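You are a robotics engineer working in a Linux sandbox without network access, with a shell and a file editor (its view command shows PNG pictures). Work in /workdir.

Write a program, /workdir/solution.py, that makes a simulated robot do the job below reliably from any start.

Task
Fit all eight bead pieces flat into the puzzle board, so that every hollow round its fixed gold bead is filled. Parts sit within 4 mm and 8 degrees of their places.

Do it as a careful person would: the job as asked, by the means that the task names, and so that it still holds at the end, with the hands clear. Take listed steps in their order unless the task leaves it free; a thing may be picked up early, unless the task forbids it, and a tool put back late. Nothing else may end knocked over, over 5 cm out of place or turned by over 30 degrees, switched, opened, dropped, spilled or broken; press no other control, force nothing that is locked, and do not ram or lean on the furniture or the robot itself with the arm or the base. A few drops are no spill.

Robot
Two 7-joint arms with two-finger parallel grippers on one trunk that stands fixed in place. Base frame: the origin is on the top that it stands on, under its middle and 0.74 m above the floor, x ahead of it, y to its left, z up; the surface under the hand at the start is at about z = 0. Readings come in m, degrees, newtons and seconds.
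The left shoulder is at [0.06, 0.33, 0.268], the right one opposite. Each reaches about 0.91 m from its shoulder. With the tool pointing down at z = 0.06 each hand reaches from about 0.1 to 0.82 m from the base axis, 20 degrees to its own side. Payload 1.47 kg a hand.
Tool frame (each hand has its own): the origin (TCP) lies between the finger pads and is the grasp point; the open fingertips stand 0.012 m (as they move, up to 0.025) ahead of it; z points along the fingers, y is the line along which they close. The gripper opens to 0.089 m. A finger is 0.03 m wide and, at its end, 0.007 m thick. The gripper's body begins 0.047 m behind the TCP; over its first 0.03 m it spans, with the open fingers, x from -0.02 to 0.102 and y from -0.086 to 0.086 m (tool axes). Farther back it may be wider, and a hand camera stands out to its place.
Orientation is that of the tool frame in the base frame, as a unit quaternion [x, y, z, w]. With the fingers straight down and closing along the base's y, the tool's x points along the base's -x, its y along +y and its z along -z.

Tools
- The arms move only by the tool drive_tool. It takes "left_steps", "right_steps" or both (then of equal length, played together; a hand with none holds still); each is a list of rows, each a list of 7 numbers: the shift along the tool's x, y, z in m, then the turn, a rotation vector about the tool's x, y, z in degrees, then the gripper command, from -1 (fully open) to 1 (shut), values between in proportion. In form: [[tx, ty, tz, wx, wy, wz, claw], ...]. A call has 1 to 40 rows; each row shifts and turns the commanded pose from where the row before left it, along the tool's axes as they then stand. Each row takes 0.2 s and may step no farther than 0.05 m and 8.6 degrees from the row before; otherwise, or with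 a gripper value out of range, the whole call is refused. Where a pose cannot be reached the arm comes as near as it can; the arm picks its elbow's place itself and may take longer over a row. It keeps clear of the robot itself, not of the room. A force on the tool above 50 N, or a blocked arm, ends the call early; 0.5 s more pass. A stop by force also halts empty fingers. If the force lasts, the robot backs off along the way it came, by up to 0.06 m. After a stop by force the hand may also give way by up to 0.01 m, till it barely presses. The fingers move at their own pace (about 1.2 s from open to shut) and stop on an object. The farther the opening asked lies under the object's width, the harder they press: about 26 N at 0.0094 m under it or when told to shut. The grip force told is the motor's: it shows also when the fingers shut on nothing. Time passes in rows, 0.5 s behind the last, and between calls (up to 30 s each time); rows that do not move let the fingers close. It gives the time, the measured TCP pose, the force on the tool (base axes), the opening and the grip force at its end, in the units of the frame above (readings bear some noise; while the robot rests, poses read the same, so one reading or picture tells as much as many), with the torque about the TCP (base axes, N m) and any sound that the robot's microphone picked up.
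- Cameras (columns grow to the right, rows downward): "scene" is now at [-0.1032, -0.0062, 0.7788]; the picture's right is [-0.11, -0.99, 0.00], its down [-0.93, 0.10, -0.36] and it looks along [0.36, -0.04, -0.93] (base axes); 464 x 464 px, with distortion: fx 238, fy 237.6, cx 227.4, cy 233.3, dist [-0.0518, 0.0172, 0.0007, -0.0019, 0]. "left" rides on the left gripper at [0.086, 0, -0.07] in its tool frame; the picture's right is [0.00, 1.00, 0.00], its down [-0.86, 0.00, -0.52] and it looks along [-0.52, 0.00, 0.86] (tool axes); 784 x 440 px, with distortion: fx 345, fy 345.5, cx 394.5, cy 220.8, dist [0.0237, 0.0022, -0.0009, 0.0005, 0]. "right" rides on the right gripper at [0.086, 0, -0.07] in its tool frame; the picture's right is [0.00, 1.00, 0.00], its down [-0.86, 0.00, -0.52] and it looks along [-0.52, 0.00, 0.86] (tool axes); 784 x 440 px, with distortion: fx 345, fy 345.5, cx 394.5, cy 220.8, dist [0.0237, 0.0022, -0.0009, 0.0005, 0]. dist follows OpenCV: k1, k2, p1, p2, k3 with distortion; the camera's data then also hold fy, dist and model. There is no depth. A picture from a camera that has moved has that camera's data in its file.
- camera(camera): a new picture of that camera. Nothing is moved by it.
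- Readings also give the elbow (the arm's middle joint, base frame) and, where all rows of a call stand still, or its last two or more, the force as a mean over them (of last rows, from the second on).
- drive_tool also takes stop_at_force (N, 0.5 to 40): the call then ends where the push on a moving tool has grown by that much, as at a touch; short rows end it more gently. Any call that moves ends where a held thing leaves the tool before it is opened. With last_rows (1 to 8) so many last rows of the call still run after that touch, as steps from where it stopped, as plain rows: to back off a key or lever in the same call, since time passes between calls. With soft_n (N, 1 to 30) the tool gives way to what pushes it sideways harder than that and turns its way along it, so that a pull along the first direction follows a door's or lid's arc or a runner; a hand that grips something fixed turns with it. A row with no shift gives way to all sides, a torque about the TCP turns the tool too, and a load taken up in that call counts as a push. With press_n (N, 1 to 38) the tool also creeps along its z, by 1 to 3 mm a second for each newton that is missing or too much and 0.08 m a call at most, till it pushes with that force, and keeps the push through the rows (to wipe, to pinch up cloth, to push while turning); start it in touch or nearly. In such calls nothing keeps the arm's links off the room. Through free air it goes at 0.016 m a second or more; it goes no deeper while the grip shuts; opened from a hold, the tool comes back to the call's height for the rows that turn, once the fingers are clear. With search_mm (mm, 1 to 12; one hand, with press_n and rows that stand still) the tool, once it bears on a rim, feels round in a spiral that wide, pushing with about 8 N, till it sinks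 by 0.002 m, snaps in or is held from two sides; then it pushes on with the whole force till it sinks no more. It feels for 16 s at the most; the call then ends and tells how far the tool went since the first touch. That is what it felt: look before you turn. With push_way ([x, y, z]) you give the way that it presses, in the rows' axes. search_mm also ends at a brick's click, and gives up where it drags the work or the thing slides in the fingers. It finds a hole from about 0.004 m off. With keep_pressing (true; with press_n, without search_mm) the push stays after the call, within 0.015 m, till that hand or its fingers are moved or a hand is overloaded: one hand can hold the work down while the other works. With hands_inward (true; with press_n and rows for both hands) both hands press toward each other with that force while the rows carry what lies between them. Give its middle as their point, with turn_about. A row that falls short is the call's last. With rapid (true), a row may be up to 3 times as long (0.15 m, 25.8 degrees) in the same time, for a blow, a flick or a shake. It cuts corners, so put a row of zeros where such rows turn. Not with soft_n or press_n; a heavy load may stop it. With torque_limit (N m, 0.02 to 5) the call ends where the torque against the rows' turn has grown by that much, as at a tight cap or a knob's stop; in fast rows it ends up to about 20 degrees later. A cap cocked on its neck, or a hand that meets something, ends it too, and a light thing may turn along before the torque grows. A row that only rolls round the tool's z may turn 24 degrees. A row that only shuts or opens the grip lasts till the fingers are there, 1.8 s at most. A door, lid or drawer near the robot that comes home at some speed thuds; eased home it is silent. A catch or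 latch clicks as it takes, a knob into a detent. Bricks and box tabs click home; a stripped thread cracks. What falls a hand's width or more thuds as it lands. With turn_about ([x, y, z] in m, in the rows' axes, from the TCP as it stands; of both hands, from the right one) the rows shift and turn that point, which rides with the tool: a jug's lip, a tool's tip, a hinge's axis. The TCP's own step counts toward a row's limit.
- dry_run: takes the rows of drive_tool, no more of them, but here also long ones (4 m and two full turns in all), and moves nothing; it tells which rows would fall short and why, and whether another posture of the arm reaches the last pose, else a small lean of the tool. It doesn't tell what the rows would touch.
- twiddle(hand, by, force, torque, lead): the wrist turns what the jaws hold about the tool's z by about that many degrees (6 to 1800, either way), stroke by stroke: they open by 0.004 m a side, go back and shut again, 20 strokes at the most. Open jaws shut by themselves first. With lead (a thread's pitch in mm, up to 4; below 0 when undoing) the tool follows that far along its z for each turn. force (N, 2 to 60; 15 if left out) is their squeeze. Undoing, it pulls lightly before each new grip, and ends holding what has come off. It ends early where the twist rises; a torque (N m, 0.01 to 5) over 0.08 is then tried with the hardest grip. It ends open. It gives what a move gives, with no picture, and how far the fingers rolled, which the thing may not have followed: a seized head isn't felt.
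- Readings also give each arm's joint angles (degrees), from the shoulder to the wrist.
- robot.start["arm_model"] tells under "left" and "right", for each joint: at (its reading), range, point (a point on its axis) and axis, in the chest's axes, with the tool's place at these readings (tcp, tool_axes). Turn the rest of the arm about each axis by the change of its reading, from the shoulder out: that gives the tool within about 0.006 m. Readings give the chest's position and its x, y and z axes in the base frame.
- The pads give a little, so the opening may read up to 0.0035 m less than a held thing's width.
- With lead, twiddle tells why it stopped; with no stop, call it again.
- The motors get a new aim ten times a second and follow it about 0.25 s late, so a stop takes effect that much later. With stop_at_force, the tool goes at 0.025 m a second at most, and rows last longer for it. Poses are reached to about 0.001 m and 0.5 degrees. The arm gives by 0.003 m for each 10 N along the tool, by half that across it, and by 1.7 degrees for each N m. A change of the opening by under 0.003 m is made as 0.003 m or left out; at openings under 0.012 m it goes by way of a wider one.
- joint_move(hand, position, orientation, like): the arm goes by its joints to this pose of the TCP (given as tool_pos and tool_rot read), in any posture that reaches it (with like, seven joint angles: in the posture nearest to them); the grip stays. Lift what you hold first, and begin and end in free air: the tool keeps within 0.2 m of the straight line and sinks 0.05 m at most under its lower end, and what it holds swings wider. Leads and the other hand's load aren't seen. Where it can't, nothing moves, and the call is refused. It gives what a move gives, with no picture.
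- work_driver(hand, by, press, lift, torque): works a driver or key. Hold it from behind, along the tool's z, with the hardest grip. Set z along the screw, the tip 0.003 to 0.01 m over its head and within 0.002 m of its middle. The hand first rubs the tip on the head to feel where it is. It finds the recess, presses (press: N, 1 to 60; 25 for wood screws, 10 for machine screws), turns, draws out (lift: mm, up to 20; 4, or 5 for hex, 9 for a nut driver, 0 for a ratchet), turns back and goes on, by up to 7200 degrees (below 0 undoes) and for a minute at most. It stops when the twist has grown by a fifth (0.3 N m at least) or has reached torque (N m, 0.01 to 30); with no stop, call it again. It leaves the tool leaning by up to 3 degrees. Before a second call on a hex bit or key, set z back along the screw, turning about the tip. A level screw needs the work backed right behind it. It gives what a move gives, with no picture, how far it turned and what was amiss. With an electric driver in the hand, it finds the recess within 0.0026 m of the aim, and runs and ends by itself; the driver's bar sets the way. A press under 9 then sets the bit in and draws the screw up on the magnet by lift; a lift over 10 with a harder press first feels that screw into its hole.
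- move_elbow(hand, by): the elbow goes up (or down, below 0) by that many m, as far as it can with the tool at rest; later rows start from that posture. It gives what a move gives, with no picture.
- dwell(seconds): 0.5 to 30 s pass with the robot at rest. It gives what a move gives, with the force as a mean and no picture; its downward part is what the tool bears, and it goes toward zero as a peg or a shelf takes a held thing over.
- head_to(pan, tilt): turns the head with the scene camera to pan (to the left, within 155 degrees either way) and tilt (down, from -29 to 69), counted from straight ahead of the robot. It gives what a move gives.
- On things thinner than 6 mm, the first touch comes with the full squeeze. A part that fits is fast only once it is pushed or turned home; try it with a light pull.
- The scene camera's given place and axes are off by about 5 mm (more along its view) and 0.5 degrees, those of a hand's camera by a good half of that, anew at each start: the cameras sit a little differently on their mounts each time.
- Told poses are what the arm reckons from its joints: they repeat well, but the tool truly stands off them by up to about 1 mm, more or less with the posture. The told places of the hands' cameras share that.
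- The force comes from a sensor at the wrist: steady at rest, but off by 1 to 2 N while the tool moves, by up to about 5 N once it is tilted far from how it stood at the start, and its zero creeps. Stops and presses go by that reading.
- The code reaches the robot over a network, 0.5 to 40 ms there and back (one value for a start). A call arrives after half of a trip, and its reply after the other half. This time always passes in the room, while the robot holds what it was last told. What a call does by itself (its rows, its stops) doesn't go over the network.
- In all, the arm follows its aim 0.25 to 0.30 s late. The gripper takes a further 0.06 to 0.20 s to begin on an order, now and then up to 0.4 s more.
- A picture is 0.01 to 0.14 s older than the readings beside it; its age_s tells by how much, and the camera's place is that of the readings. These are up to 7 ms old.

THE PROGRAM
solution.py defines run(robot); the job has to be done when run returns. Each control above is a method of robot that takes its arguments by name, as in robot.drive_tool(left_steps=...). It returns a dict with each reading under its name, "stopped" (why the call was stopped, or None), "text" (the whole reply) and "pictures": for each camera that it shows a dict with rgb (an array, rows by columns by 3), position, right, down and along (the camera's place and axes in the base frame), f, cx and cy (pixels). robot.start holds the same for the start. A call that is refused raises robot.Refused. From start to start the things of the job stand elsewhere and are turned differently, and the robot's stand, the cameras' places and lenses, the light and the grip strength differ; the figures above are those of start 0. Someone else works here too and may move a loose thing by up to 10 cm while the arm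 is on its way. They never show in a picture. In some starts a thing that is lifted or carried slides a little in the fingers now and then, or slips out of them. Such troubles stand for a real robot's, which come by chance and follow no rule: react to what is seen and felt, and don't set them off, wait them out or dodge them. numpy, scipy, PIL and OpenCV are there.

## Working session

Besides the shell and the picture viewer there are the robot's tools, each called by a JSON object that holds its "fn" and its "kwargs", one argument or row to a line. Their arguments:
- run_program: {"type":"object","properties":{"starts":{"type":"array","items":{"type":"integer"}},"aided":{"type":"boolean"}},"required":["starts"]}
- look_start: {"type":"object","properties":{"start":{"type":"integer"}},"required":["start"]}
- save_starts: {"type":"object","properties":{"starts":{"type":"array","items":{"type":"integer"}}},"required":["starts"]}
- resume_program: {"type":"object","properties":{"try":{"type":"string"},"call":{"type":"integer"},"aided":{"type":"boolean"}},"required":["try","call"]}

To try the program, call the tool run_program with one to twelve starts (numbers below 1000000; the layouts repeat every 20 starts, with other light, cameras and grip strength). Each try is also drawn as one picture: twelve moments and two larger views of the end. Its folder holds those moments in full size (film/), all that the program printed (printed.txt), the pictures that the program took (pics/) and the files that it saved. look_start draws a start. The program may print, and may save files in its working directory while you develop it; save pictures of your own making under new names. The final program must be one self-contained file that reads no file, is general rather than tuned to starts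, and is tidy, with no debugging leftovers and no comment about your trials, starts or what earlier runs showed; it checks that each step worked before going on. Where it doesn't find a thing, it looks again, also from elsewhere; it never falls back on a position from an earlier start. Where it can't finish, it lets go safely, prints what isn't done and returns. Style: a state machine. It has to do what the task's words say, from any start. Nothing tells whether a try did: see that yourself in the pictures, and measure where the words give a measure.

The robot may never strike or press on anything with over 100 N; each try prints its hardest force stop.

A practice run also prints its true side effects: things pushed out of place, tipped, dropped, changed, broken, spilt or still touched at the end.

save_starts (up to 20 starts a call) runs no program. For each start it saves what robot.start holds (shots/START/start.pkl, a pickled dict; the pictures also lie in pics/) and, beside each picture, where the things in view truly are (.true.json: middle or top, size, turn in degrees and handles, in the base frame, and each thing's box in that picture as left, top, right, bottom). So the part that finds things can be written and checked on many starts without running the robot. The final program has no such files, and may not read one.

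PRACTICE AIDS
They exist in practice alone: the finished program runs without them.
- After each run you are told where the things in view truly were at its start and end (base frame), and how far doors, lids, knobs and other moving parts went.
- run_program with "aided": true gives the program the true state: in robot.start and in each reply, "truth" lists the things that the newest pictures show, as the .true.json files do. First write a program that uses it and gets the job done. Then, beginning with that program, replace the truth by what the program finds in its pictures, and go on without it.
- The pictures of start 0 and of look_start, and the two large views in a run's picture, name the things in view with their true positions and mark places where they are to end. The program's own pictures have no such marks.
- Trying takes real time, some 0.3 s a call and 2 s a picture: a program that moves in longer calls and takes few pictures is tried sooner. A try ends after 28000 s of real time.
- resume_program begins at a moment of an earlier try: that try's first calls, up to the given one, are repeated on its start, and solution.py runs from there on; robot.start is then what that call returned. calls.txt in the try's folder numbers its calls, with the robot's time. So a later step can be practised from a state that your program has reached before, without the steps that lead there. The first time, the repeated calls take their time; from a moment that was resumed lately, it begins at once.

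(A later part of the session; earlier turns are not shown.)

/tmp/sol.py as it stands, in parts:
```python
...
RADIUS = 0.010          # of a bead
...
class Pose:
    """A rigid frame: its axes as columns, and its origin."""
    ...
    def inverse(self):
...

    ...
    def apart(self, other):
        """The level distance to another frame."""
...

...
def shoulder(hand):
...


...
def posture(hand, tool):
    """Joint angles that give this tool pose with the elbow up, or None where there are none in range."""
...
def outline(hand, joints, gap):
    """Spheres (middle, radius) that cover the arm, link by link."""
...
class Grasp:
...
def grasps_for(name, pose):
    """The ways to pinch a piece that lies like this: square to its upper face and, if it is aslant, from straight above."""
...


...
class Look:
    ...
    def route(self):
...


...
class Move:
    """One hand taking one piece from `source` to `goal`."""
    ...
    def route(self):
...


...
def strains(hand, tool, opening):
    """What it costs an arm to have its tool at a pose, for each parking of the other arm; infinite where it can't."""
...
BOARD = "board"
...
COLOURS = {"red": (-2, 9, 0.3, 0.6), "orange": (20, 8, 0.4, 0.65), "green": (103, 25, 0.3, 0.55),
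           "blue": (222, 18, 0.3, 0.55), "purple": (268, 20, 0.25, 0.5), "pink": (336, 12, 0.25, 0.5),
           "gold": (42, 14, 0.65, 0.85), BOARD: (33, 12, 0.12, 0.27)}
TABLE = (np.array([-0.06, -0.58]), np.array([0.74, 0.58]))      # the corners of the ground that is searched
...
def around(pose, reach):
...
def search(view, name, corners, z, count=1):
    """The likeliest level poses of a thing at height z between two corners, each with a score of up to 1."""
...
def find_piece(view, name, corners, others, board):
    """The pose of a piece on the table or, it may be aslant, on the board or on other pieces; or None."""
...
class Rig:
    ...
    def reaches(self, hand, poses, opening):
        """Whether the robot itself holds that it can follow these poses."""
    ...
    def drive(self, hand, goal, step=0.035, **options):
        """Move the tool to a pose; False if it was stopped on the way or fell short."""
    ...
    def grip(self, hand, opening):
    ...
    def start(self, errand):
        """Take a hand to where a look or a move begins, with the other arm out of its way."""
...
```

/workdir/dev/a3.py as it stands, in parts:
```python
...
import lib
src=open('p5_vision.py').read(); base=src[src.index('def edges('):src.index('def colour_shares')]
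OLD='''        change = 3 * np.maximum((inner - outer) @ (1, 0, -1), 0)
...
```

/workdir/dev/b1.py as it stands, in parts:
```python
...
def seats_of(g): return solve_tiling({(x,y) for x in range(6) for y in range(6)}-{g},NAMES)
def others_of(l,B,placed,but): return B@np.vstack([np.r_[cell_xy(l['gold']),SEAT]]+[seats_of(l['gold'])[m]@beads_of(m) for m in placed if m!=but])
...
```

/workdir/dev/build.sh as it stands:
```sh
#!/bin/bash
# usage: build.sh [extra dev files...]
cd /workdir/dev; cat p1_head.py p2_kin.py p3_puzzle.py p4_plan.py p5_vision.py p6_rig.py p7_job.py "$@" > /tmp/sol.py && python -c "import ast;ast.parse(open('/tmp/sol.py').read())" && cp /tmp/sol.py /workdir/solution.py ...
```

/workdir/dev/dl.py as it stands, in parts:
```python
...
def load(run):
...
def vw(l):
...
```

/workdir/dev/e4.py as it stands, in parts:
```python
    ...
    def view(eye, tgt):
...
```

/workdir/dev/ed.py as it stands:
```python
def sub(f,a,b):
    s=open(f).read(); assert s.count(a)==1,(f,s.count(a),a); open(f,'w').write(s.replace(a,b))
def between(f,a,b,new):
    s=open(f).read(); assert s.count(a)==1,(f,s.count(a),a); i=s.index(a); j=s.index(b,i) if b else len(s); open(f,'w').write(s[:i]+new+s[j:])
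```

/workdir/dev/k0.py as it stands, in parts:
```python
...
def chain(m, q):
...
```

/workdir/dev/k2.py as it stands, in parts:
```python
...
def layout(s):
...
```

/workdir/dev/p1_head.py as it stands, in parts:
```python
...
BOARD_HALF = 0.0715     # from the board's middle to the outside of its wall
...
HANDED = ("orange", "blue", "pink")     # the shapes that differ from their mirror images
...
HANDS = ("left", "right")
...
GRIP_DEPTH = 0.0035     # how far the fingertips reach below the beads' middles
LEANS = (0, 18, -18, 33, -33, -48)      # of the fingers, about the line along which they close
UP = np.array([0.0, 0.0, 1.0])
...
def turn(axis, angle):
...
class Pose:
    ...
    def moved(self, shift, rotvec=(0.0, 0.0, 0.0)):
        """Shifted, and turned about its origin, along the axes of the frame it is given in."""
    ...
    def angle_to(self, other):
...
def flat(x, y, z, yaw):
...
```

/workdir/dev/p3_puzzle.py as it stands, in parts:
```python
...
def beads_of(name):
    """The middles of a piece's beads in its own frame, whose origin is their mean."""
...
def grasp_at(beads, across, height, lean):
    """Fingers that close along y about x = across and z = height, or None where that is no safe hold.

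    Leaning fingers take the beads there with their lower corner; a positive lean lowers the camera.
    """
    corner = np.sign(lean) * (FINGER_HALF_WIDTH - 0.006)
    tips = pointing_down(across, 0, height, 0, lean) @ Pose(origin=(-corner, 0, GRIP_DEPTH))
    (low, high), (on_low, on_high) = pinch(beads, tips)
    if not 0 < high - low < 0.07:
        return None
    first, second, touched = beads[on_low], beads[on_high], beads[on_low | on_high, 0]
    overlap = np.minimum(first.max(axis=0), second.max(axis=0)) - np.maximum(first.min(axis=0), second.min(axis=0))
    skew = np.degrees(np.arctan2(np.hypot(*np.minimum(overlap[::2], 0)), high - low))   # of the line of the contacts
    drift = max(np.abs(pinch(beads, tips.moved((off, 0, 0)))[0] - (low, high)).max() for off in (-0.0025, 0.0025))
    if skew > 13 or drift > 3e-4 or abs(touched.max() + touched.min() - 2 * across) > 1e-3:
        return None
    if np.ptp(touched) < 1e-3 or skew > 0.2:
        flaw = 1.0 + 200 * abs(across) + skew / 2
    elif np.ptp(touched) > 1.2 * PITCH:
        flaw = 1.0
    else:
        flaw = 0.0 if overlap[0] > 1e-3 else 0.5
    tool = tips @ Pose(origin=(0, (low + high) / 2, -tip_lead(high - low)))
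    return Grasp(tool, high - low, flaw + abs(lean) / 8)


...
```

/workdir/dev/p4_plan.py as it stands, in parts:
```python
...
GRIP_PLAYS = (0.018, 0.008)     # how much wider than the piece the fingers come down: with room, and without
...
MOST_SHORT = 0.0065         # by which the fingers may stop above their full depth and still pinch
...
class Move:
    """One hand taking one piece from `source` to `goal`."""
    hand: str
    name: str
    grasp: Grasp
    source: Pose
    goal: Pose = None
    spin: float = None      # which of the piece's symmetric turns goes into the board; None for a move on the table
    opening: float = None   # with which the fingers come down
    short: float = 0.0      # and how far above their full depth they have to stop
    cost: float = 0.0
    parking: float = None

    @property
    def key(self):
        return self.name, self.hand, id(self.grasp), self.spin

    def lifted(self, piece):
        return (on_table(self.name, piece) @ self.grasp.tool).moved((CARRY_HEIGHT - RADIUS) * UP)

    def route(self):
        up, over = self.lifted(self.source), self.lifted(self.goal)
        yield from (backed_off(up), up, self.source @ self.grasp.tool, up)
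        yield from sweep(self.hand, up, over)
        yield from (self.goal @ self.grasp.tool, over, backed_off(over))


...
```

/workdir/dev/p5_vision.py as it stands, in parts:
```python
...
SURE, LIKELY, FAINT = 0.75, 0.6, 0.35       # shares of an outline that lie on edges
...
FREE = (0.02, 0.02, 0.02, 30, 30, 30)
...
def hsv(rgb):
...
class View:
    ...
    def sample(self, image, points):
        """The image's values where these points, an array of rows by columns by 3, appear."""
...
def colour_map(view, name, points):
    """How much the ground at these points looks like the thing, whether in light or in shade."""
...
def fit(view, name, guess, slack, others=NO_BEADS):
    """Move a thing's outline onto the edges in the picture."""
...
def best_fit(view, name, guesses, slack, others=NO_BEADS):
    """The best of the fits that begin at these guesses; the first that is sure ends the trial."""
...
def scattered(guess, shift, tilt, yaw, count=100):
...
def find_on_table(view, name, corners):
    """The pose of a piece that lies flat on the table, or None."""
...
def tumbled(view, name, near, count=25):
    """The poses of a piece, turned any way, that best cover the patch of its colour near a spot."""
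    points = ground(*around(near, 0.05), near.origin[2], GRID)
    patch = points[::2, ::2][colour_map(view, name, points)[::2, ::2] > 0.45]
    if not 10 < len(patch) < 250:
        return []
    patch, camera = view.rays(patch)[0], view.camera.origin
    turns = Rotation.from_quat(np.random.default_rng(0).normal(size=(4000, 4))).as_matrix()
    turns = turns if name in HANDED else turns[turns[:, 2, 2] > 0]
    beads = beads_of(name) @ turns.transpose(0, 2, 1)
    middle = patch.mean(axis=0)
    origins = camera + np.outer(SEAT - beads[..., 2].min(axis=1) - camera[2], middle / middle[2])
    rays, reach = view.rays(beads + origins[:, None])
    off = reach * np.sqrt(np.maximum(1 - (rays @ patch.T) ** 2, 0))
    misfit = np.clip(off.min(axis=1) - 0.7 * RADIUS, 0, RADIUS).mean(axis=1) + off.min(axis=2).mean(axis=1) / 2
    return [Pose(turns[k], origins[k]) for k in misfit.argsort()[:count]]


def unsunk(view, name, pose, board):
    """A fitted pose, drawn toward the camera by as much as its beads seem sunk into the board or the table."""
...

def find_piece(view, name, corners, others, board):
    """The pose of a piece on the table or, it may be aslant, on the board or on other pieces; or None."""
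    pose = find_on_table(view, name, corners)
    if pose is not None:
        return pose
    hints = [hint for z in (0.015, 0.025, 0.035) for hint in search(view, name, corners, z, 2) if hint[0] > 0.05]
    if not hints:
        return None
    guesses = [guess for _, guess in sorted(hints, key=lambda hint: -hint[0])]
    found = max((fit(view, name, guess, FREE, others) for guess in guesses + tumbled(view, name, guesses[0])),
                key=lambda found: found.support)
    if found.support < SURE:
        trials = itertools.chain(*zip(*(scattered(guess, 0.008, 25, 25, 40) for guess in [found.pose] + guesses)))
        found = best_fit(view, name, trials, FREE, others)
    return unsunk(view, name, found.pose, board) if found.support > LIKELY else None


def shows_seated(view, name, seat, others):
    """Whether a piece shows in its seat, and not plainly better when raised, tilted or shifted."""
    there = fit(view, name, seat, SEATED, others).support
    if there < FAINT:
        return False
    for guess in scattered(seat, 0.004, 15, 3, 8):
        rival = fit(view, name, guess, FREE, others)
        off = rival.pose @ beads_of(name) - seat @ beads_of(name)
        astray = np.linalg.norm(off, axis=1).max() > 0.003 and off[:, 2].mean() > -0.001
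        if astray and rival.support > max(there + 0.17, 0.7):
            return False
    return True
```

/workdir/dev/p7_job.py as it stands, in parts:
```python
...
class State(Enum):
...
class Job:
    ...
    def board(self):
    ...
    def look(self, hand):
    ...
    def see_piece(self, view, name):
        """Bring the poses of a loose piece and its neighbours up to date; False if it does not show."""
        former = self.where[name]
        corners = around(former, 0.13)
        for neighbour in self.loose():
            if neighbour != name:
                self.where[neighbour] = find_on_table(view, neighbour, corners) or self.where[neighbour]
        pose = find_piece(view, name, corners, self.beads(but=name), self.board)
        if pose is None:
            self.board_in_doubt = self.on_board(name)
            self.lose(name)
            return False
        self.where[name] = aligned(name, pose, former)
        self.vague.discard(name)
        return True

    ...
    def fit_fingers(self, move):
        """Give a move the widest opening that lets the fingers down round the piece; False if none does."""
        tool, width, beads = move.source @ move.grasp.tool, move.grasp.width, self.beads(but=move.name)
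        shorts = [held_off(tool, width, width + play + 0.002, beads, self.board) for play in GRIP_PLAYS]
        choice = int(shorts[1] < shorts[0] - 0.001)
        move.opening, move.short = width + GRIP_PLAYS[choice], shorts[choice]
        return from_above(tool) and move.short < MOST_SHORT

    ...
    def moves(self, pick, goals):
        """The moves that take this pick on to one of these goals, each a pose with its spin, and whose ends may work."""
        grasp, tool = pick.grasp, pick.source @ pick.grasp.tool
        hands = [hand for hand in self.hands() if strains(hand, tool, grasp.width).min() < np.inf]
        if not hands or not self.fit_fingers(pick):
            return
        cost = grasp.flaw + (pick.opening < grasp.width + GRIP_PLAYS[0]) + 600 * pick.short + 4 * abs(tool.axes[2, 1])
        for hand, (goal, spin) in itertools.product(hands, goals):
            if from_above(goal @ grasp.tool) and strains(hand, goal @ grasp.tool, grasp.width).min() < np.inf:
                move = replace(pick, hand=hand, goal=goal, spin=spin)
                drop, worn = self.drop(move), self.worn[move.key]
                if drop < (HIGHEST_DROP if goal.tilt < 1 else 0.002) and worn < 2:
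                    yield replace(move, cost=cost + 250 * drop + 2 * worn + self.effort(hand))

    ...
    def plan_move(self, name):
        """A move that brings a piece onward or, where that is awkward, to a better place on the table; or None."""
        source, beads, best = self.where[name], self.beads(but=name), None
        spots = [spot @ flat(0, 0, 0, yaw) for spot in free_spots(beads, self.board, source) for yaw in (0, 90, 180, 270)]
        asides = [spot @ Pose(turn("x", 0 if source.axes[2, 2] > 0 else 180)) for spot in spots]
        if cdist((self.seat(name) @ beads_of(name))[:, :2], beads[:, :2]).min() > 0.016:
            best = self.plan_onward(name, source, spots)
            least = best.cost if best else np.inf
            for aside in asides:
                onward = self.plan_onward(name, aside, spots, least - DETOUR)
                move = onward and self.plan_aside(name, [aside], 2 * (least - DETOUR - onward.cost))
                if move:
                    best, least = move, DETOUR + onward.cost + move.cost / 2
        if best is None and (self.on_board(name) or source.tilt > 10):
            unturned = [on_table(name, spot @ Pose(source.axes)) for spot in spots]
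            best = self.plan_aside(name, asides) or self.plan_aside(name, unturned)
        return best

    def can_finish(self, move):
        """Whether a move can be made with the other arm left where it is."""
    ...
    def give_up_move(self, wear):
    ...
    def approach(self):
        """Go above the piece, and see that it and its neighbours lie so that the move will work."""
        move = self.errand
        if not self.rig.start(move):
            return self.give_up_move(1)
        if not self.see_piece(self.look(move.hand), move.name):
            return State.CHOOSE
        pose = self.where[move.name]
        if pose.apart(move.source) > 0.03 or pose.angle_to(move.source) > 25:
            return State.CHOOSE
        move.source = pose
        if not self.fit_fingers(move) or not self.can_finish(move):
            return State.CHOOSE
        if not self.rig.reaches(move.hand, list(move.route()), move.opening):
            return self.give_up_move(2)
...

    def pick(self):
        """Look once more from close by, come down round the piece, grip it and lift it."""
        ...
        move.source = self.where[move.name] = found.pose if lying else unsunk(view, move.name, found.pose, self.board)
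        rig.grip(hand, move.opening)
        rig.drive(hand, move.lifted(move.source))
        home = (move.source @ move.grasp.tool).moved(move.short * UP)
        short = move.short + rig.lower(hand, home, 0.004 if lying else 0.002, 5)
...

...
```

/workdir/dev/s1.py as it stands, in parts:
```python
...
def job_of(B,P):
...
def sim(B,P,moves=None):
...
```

View /workdir/viz/a.png

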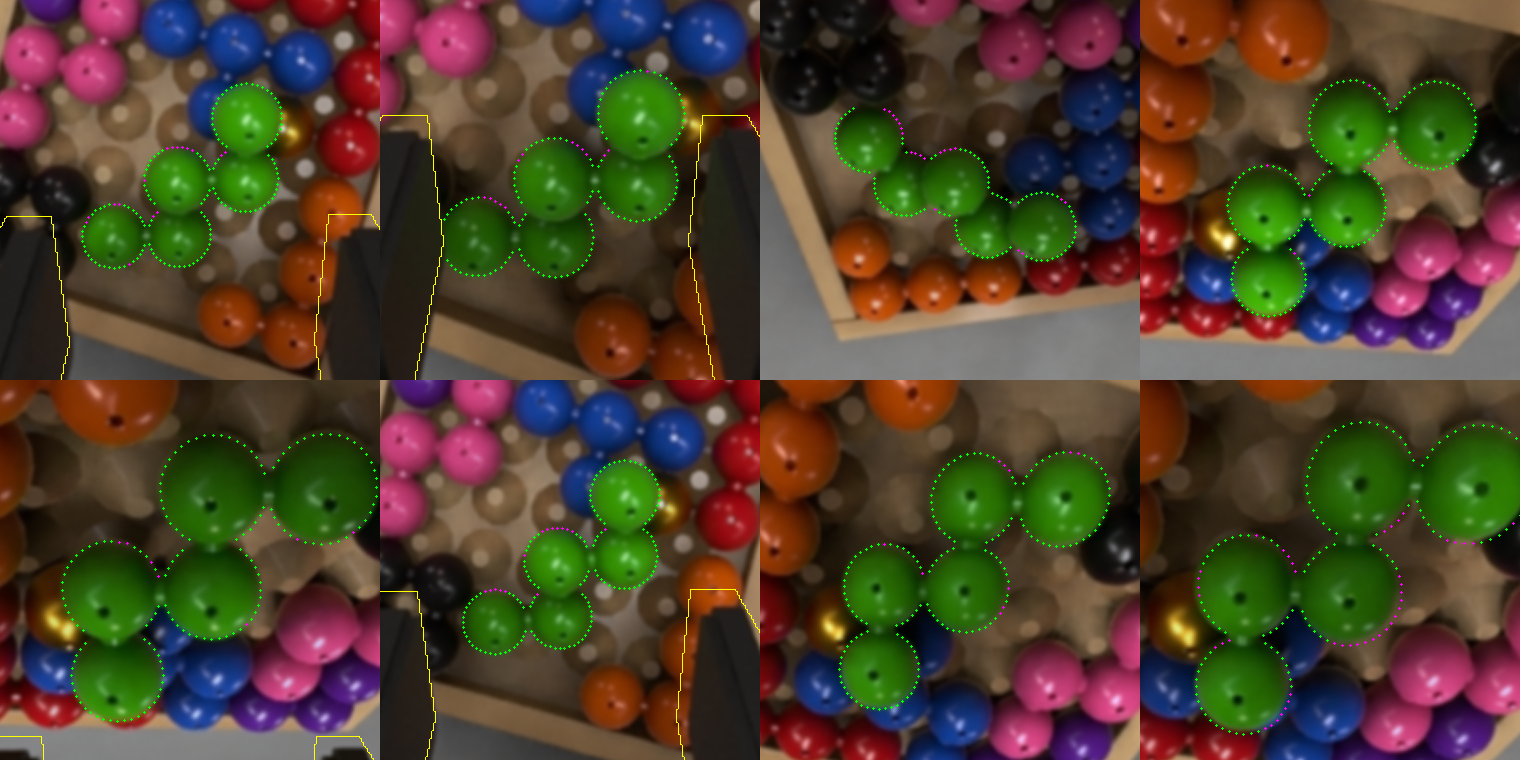

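```bash
cd /workdir/dev; python - <<'E'
from b1 import *
from s1 import *
L=load('020_start404')
for k in (69,72,75):
    l=L[k]; j=job_of(l['where'][BOARD],l['where']); j.gold=l['gold']; j.seats=seats_of(l['gold']); j.seated=set(l['seated']); n='green'
    g=Pose(*l['move'][:2]); w=0.02 if k==75 else 0.0405
    for src in (j.where[n],L[k+1]['where'].get(n,j.where[n])):
        m=Move('right',n,Grasp(g,w,0),src); j.fit_fingers(m); print(k,m.short,m.opening,(src@g).tilt,(src@g).axes[2,1])
E
```

```text
69 0.0028720573146303677 0.0485 28.902735304475655 -0.14159143160292798
69 0.005140894743902384 0.0485 28.58900044883233 -0.12661704331722676
72 0.005854798828337313 0.0485 29.90399480795887 0.0930570411573659
72 0.0046863873962832425 0.0485 29.964091879444112 0.09683908270984674
75 0.0 0.038 24.487662680741224 0.07372723411830258
75 0.0 0.038 24.487662680741224 0.07372723411830258
```

```bash
cd /workdir/dev; python - <<'E'
from b1 import *
from k2 import layout
import re
V=[]
for f in sorted(glob.glob('/workdir/runs/01[2456]_start*')):
    L=load(f.split('/')[-1]); V.append((vw(L[0]),layout(int(f[-3:])%20)[1]['orange']))
L=load('020_start406')
for lo,hi in((0.4,0.65),(0.5,0.75),(0.55,0.8)):
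    COLOURS['orange']=(20,8,lo,hi); R=[search(v,'orange',TABLE,RADIUS,2) for v,_ in V]
    print(lo,np.percentile([r[0][0] for r in R],[0,10,50]),max(r[1][0] for r in R),max(r[0][1].apart(p) for r,(_,p) in zip(R,V)))
    for k in (46,48,50):
        l=L[k]; v=vw(l); P=L[50]['where']['orange']; B=l['where'][BOARD]; o=others_of(l,B,l['seated'],None); print('  ',round(find_piece(v,'orange',around(P,.13),o,B).tilt),end='')
    print()
E
```

```text
0.4 [0.8992 0.9403 0.9731] 0.7320654392242432 0.015722666036379576
   3   25   1
0.5 [0.5814 0.7011 0.8378] 0.7967337369918823 0.014429148673454495
   86   87   86
0.55 [0.3886 0.526  0.681 ] 0.6997178196907043 0.7639990479555584
   86   86   87
```

```bash
cd /workdir/dev; python - <<'E'
from ed import *
sub('p5_vision.py','''    patch = points[::2, ::2][colour_map(view, name, points)[::2, ::2] > 0.45]
''','''    shaded_wood = (name == "orange") & (hsv(view.sample(view.rgb, points))[1] < 0.7)
    patch = points[::2, ::2][((colour_map(view, name, points) > 0.45) & ~shaded_wood)[::2, ::2]]
''')
between('p5_vision.py','def find_piece(','def shows_seated(','''def find_piece(view, name, corners, others, board, former=()):
    """The pose of a piece on the table or, it may be aslant, on the board or on other pieces; or None."""
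    pose = find_on_table(view, name, corners)
    if pose is not None:
        return pose
    hints = [hint for z in (0.015, 0.025, 0.035) for hint in search(view, name, corners, z, 2) if hint[0] > 0.05]
    if not hints:
        return None
    guesses = [guess for _, guess in sorted(hints, key=lambda hint: -hint[0])]
    fits = [fit(view, name, guess, FREE, others) for guess in (*former, *guesses, *tumbled(view, name, guesses[0]))]
    found = max(fits, key=lambda found: found.support)
    if found.support < SURE:
        trials = zip(*(scattered(guess, 0.008, 25, 25, 40) for guess in [found.pose] + guesses))
        found = best_fit(view, name, itertools.chain(*trials), FREE, others)
    return unsunk(view, name, found.pose, board) if found.support > LIKELY else None


''')
sub('p7_job.py','find_piece(view, name, corners, self.beads(but=name), self.board)','find_piece(view, name, corners, self.beads(but=name), self.board, [former])')
sub('p1_head.py','LEANS = (0, 18, -18, 33, -33, -48)  ','LEANS = (0, 6, -6, 18, -18, 33, -33, -48)')
sub('p3_puzzle.py','flaw + abs(lean) / 8)','flaw + (1 + abs(lean) / 10 if lean else 0))')
sub('p7_job.py','''        """Give a move the widest opening that lets the fingers down round the piece; False if none does."""
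        tool, width, beads = move.source @ move.grasp.tool, move.grasp.width, self.beads(but=move.name)
''','''        """Give a move the widest opening that lets the fingers down; False if they go less deep than it needs or planned."""
        tool, width, beads = move.source @ move.grasp.tool, move.grasp.width, self.beads(but=move.name)
        limit = min(move.short + 0.002, MOST_SHORT)
''')
sub('p7_job.py','and move.short < MOST_SHORT','and move.short < limit')
sub('p4_plan.py','short: float = 0.0      #','short: float = np.inf   #')
sub('p7_job.py','''        cost = grasp.flaw + (pick.opening < grasp.width + GRIP_PLAYS[0]) + 600 * pick.short + 4 * abs(tool.axes[2, 1])
''','''        cramped, askew = pick.opening < grasp.width + GRIP_PLAYS[0], abs(tool.axes[2, 1])
        cost = grasp.flaw + cramped + 4 * askew + (pick.short / 0.0015) ** 2
''')
between('p7_job.py','''        if not self.see_piece(self.look(move.hand), move.name):
            return State.CHOOSE
        pose''','''        if not self.rig.reaches(''','''        planned, wear = move.source, 0 if move.name in self.vague else 0.5
        if not self.see_piece(self.look(move.hand), move.name):
            return State.CHOOSE
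        move.source = self.where[move.name]
        as_planned = move.source.apart(planned) < 0.03 and move.source.angle_to(planned) < 25
        if not (as_planned and self.fit_fingers(move) and self.can_finish(move)):
            return self.give_up_move(wear)
''')
sub('p7_job.py','''        rig.grip(hand, move.opening)
        rig.drive(hand, move.lifted(move.source))
''','''        if not self.fit_fingers(move):
            return self.give_up_move(0.5)
        rig.grip(hand, move.opening)
        rig.drive(hand, move.lifted(move.source))
''')
E
python - <<'E'
from b1 import *
from s1 import *
L=load('020_start402'); l=L[48]; j=job_of(l['where'][BOARD],l['where']); j.gold=l['gold']; j.seats=seats_of(l['gold']); j.seated=set(l['seated']); n='orange'
m=j.plan_move(n); print(m and (m.hand,m.grasp.width,m.grasp.flaw,m.short,m.cost))
E
cat > s4.py <<'E'
# pieces lying against the board's wall or against each other, either side up
from s1 import *
rng=np.random.default_rng(int(sys.argv[1])); out=Counter(); T=[]
for i in range(int(sys.argv[2])):
    s=rng.integers(20); B,P=layout(s); P=dict(P); k=rng.integers(8); n=ORDER[k]; j=job_of(B,P)
    for m in ORDER[:k]: j.seated.add(m); del j.where[m]
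    while True:
        p=flat(rng.uniform(-.08,.08),0.1,RADIUS,rng.uniform(0,360))@Pose(turn('x',180*(n in HANDED and rng.random()<0.6))); b=p@beads_of(n)
        p=B@flat(0,0,0,90*rng.integers(4))@p.moved((0,BOARD_HALF+RADIUS+rng.uniform(0,.003)-b[:,1].min(),0)); b=p@beads_of(n)
        if min(np.hypot(*(b-shoulder(h))[:,:2].T).min() for h in HANDS)>0.09 and np.hypot(*b[:,:2].T).min()>0.07 and cdist(b,j.beads(but=n)).min()>0.02: break
    j.where[n]=p; t=time.process_time(); m=j.plan_move(n); T.append(time.process_time()-t); out[m is not None]+=1
    if m is None: print('NONE',s,n,p.origin,round(p.yaw),p.axes[2,2],flush=True)
print(out,np.percentile(T,[50,90,100]))
E
python s4.py 0 60 & python s4.py 1 60; wait
```

```text
None
NONE 0 black [ 0.0474 -0.2123  0.01  ] 103 1.0
NONE 0 pink [ 0.1485 -0.2818  0.01  ] 79 -1.0
NONE 1 green [ 0.1958 -0.1104  0.01  ] -167 1.0
Counter({True: 60}) [1.0488 2.4065 5.4408]
Counter({True: 57, False: 3}) [1.199  2.9745 5.4304]
```

```bash
cd /workdir/dev; python - <<'E'
from b1 import *
from s1 import *
L=load('020_start402'); l=L[48]; j=job_of(l['where'][BOARD],l['where']); j.gold=l['gold']; j.seats=seats_of(l['gold']); j.seated=set(l['seated']); n='orange'; src=j.where[n]
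R=[]
for g in grasps_for(n,src):
    m=Move(None,n,g,src); ok=j.fit_fingers(m); T=src@g.tool; loc=j.board.inverse()@T
    R.append((round(m.short*1e3,1),round(g.width*1e3),round(float(g.flaw),1),round(loc.yaw),round(T.tilt),ok,[bool(strains(h,T,g.width).min()<np.inf) for h in HANDS]))
for r in sorted(R)[:8]: print(r)
print([r for r in R if r[1]==66])
E
```

```text
(np.float64(9.6), 66, 9.4, 8, 49, np.False_, [False, False])
(np.float64(9.8), 66, 7.9, -172, 32, np.False_, [True, False])
(np.float64(10.0), 61, 7.8, -22, 49, np.False_, [True, False])
(np.float64(10.0), 61, 7.8, -22, 49, np.False_, [True, False])
(np.float64(10.0), 65, 12.1, -7, 49, np.False_, [False, False])
(np.float64(10.2), 61, 6.3, 158, 32, np.False_, [True, False])
(np.float64(10.2), 61, 6.3, 158, 32, np.False_, [True, False])
(np.float64(10.2), 65, 10.6, 173, 32, np.False_, [True, False])
[(np.float64(15.0), 66, 3.6, 8, 1, np.False_, [True, False]), (np.float64(15.0), 66, 3.6, -172, 1, np.False_, [True, True]), (np.float64(15.2), 66, 5.2, 8, 5, np.False_, [True, False]), (np.float64(14.0), 66, 5.2, 8, 7, np.False_, [True, False]), (np.float64(14.0), 66, 5.2, -172, 7, np.False_, [True, True]), (np.float64(15.2), 66, 5.2, -172, 5, np.False_, [True, True]), (np.float64(16.2), 66, 6.4, 8, 17, np.False_, [True, False]), (np.float64(12.8), 66, 6.4, 8, 19, np.False_, [True, False]), (np.float64(12.8), 66, 6.4, -172, 19, np.False_, [True, True]), (np.float64(16.2), 66, 6.4, -172, 17, np.False_, [True, False]), (np.float64(20.2), 66, 7.9, 8, 32, np.False_, [True, False]), (np.float64(11.2), 66, 7.9, 8, 34, np.False_, [False, False]), (np.float64(11.2), 66, 7.9, -172, 34, np.False_, [False, True]), (np.float64(9.8), 66, 7.9, -172, 32, np.False_, [True, False]), (np.float64(9.6), 66, 9.4, 8, 49, np.False_, [False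, False]), (np.float64(11.9), 66, 9.4, -172, 47, np.False_, [True, False])]
```

```bash
cd /workdir/dev; ./build.sh dbg.py; grep -nE " 21[0-9]\.[0-9] s" ../runs/020_start406/calls.txt | cut -d: -f2 | tr '\n' ';'; python s1.py | cut -c1-150
```

```text
1653 /workdir/solution.py
166 211.1 s drive_tool;167 212.5 s drive_tool;168 213.3 s drive_tool;169 214.6 s drive_tool;170 215.6 s drive_tool;171 215.6 s camera;172 219.6 s joint_move;['black', 'blue', 'purple', 'pink', 'red', 'orange', 'green', 'white']
0 -157 [] 6.0 ['black:rR f0.0 r27 d0', 'pink:rR f11.6 r28 d0', 'red:rR f6.3 r66 d0', 'orange:l f0.0 r7 d6', 'green:l f0.5 r6 d13']
1 -125 [] 1.6 []
2 63 [] 1.5 ['blue:l f0.5 r4 d0']
3 107 [] 1.7 []
4 109 [] 1.6 []
5 8 [] 7.1 ['black:l f0.0 r16 d6', 'white:r f5.3 r39 d16']
6 -149 [] 1.9 []
7 -66 [] 3.2 ['black:rR f3.8 r42 d0']
8 -124 [] 1.7 []
9 -16 [] 1.8 []
10 -88 [] 3.4 []
11 -178 [] 1.8 ['green:r f0.5 r9 d6']
12 -80 [] 3.9 ['black:lR f7.4 r28 d0', 'purple:lR f2.4 r7 d0', 'red:l f0.5 r24 d6']
13 -3 [] 8.9 ['white:l f2.6 r5 d14']
14 79 [] 5.0 ['purple:lR f6.3 r10 d0', 'pink:lR f5.3 r5 d0', 'orange:l f0.5 r5 d6', 'white:l f1.0 r18 d13']
15 88 [] 1.8 []
16 75 [] 3.0 []
17 -80 [] 1.8 []
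18 153 [] 1.8 ['pink:l f3.8 r124 d7']
19 93 [] 1.9 []
```

{"fn": "resume_program", "kwargs": {
  "try": "020_start406",
  "call": 171,
  "aided": true
}}

```text
start 406: the program ran to its end; ended at 412 s after 132 calls; force stops 0; side effects: none; picture: runs/021_start406/film.png
truly, at the start (base frame, m): puzzle board middle [0.468, 0.096, 0.015], turned -149.0 degrees; bead puzzle piece middle [0.188, -0.168, 0.01], turned 159.0 degrees; bead puzzle piece middle [0.164, 0.157, 0.01], turned 117.0 degrees; bead puzzle piece middle [0.287, -0.129, 0.01], turned 157.0 degrees; bead puzzle piece middle [0.307, 0.053, 0.01], turned 80.0 degrees; bead puzzle piece middle [0.269, 0.147, 0.01], turned 57.0 degrees; bead puzzle piece middle [0.404, -0.175, 0.01], turned -55.0 degrees; bead puzzle piece middle [0.491, -0.053, 0.01], turned -25.0 degrees; bead puzzle piece middle [0.195, 0.011, 0.01], turned 84.0 degrees; stock box middle [0.695, 0.586, 0.075], turned -92.0 degrees; stock box middle [0.695, 0.59, 0.025], turned -85.0 degrees; stock jar middle [0.698, -0.35, 0.055], turned 130.0 degrees
truly, at the end (base frame, m): puzzle board middle [0.468, 0.096, 0.015], turned -149.0 degrees; bead puzzle piece middle [0.511, 0.086, 0.02], turned -149.0 degrees; bead puzzle piece middle [0.463, 0.046, 0.02], turned -148.0 degrees; bead puzzle piece middle [0.5, 0.104, 0.02], turned -148.0 degrees; bead puzzle piece middle [0.447, 0.072, 0.02], turned -149.0 degrees; bead puzzle piece middle [0.454, 0.1, 0.02], turned 32.0 degrees; bead puzzle piece middle [0.482, 0.153, 0.02], turned -149.0 degrees; bead puzzle piece middle [0.456, 0.137, 0.02], turned -149.0 degrees; bead puzzle piece middle [0.411, 0.11, 0.02], turned 122.0 degrees
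  216s #0 SURVEY missing []
  226s #2 CALIBRATE l board p-90 (0,) [ 4.8 -0.6 -4.5]
  237s #5 INSPECT l board p-90 (0,) (0.4689 0.0953 0.0000 y31.4 t0.0) seated 5 [('orange', '(0.4435 0.0665 0.0256 y57.7 t87.7 FLIP)')] 
  239s #6 CALIBRATE r orange p-90 w20 f10.6 RELOC(0.4200 -0.0800 0.0100 y-180.0 t0.0 FLIP) [ 0.3  1.7 -1.3]
  265s #9 APPROACH r orange p-90 w20 f10.6 RELOC(0.4200 -0.0800 0.0100 y90.0 t0.0 FLIP) pi ca SET_DOWN
  297s #13 APPROACH r orange p-90 w20 f13.2 RELOC(0.3499 -0.0217 0.0279 y-175.3 t72.0) pi ca SET_DOWN
  330s #17 APPROACH r orange p-90 w20 f0.0  (0.3828 -0.0202 0.0101 y-173.1 t0.0)
  332s #18 APPROACH r orange p-90 w20 f0.0  pi ca in ch ok
  351s #24 APPROACH r green p-90 w40 f0.5  pi ca in ch ok
  378s #31 APPROACH r white p-90 w49 f1.0  pi ca in ch ok
  404s #38 INSPECT r board p-90 (0,) (0.4694 0.0964 0.0000 y31.2 t0.0) seated 8  
Done: all eight pieces are seated in the board.
  409s #39 FINISH end 412s ext 0.508
```

```bash
cd /workdir/dev; python - <<'E'
from ed import *
sub('p7_job.py','Pose(turn("x", 0 if source.axes[2, 2] > 0 else 180))','Pose(turn("x", 0 if source.axes[2, 2] > -0.2 else 180))')
E
cat > s5.py <<'E'
from s1 import *
import re
TH={s:{} for s in range(20)}
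for f in glob.glob('/workdir/runs/*_start*/log.pkl'):
    s=int(re.search(r'start(\d+)',f).group(1))%20
    try: L=pickle.load(open(f,'rb'))
    except Exception: continue
    for l in L:
        for t in (l.get('truth') or []) if isinstance(l,dict) else []:
            if 'puzzle' not in t['name']: TH[s][t['name'],tuple(np.round(t['centre'],2))]=t
for f in glob.glob('/workdir/shots/*/**/*.true.json',recursive=True):
    s=int(f.split('/')[3])%20
    for t in json.load(open(f))['things']:
        if 'puzzle' not in t['name']: TH[s][t['name'],tuple(np.round(t['centre'],2))]=t
for s in range(20):
    B,P=layout(s); M=[]; sim(B,P,M); S=np.vstack([np.vstack(outline(m.hand,posture(m.hand,t),m.opening)) for m in M for t in m.route()]); low=S[S[:,2]-S[:,3]<0.13]
    print(s,'pieces x<=%.2f hand x<=%.2f'%(max(p.origin[0] for p in P.values()),(low[:,0]+low[:,3]).max()),[(t['name'][6:],*[round(float(c),2) for c in t['centre'][:2]],'piece %.2f'%min(p.apart(Pose(origin=t['centre'])) for p in P.values()),'hand %.2f'%((np.hypot(*(low[:,:2]-t['centre'][:2]).T)-low[:,3]).min()-max(t['size'][:2])/2)) for t in TH[s].values() if t['centre'][2]>0.03])
E
python s5.py
```

```text
0 pieces x<=0.41 hand x<=0.50 [('box', 0.65, 0.44, 'piece 0.29', 'hand 0.13'), ('jar', 0.65, -0.5, 'piece 0.38', 'hand 0.27'), ('jar', 0.66, -0.6, 'piece 0.46', 'hand 0.32')]
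1 pieces x<=0.54 hand x<=0.66 [('jar', 0.0, 0.45, 'piece 0.35', 'hand 0.03'), ('jar', -0.01, 0.55, 'piece 0.43', 'hand 0.13'), ('box', 0.01, -0.49, 'piece 0.39', 'hand 0.04')]
2 pieces x<=0.57 hand x<=0.69 [('jar', 0.7, -0.4, 'piece 0.26', 'hand 0.15'), ('jar', 0.71, -0.5, 'piece 0.36', 'hand 0.24'), ('box', 0.69, 0.54, 'piece 0.42', 'hand 0.27')]
3 pieces x<=0.51 hand x<=0.62 [('jar', 0.7, -0.35, 'piece 0.21', 'hand 0.09'), ('jar', 0.71, -0.45, 'piece 0.28', 'hand 0.18'), ('box', 0.69, 0.59, 'piece 0.30', 'hand 0.16')]
4 pieces x<=0.59 hand x<=0.70 [('jar', 0.0, 0.45, 'piece 0.38', 'hand 0.03')]
5 pieces x<=0.52 hand x<=0.59 [('box', -0.1, -0.59, 'piece 0.34', 'hand 0.17'), ('jar', -0.1, 0.35, 'piece 0.40', 'hand 0.06'), ('jar', -0.11, 0.45, 'piece 0.44', 'hand 0.11')]
6 pieces x<=0.49 hand x<=0.61 [('jar', 0.7, -0.35, 'piece 0.35', 'hand 0.22'), ('jar', 0.71, -0.45, 'piece 0.42', 'hand 0.30')]
7 pieces x<=0.59 hand x<=0.67 [('box', 0.69, 0.54, 'piece 0.37', 'hand 0.27'), ('jar', 0.7, -0.4, 'piece 0.30', 'hand 0.21'), ('jar', 0.71, -0.5, 'piece 0.38', 'hand 0.30')]
8 pieces x<=0.41 hand x<=0.62 [('jar', 0.7, -0.4, 'piece 0.42', 'hand 0.31'), ('box', 0.69, 0.54, 'piece 0.37', 'hand 0.23')]
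9 pieces x<=0.49 hand x<=0.54 [('box', 0.69, 0.54, 'piece 0.44', 'hand 0.32'), ('jar', 0.7, -0.4, 'piece 0.37', 'hand 0.26'), ('jar', 0.71, -0.5, 'piece 0.44', 'hand 0.32')]
10 pieces x<=0.48 hand x<=0.58 [('box', 0.65, 0.49, 'piece 0.36', 'hand 0.24'), ('jar', 0.65, -0.45, 'piece 0.37', 'hand 0.21'), ('jar', 0.66, -0.55, 'piece 0.40', 'hand 0.24')]
11 pieces x<=0.47 hand x<=0.55 [('box', 0.69, 0.59, 'piece 0.39', 'hand 0.30'), ('jar', 0.7, -0.35, 'piece 0.42', 'hand 0.27')]
12 pieces x<=0.35 hand x<=0.55 [('jar', 0.6, -0.45, 'piece 0.33', 'hand 0.20'), ('box', 0.59, 0.49, 'piece 0.41', 'hand 0.28'), ('jar', 0.61, -0.55, 'piece 0.41', 'hand 0.27')]
13 pieces x<=0.57 hand x<=0.68 [('jar', 0.0, 0.45, 'piece 0.35', 'hand 0.03'), ('jar', -0.01, 0.55, 'piece 0.43', 'hand 0.13'), ('box', 0.01, -0.49, 'piece 0.27', 'hand 0.04')]
14 pieces x<=0.45 hand x<=0.55 [('jar', -0.15, 0.4, 'piece 0.23', 'hand 0.12'), ('jar', -0.16, 0.5, 'piece 0.32', 'hand 0.18'), ('box', -0.14, -0.54, 'piece 0.42', 'hand 0.28')]
15 pieces x<=0.55 hand x<=0.62 [('jar', 0.7, -0.35, 'piece 0.27', 'hand 0.17')]
16 pieces x<=0.54 hand x<=0.61 [('jar', 0.7, -0.4, 'piece 0.33', 'hand 0.20'), ('jar', 0.71, -0.5, 'piece 0.40', 'hand 0.28'), ('box', 0.69, 0.54, 'piece 0.29', 'hand 0.20')]
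17 pieces x<=0.48 hand x<=0.56 [('box', 0.69, 0.49, 'piece 0.31', 'hand 0.20')]
18 pieces x<=0.53 hand x<=0.64 [('jar', 0.0, 0.45, 'piece 0.26', 'hand 0.03'), ('jar', -0.01, 0.55, 'piece 0.35', 'hand 0.13'), ('box', 0.01, -0.49, 'piece 0.39', 'hand 0.04')]
19 pieces x<=0.54 hand x<=0.66 [('jar', 0.0, 0.45, 'piece 0.36', 'hand 0.03')]
```

```bash
cd /workdir/dev; sed -i "s/KINDS=\[.*/KINDS=['drop','drop','dropboard','dropboard','dropboard','misplace','slide','board','moved','late']/" chaos.py; ./build.sh dbg.py chaos.py; mkdir -p old/v16; cp p?_*.py old/v16/
```

```text
1710 /workdir/solution.py
```

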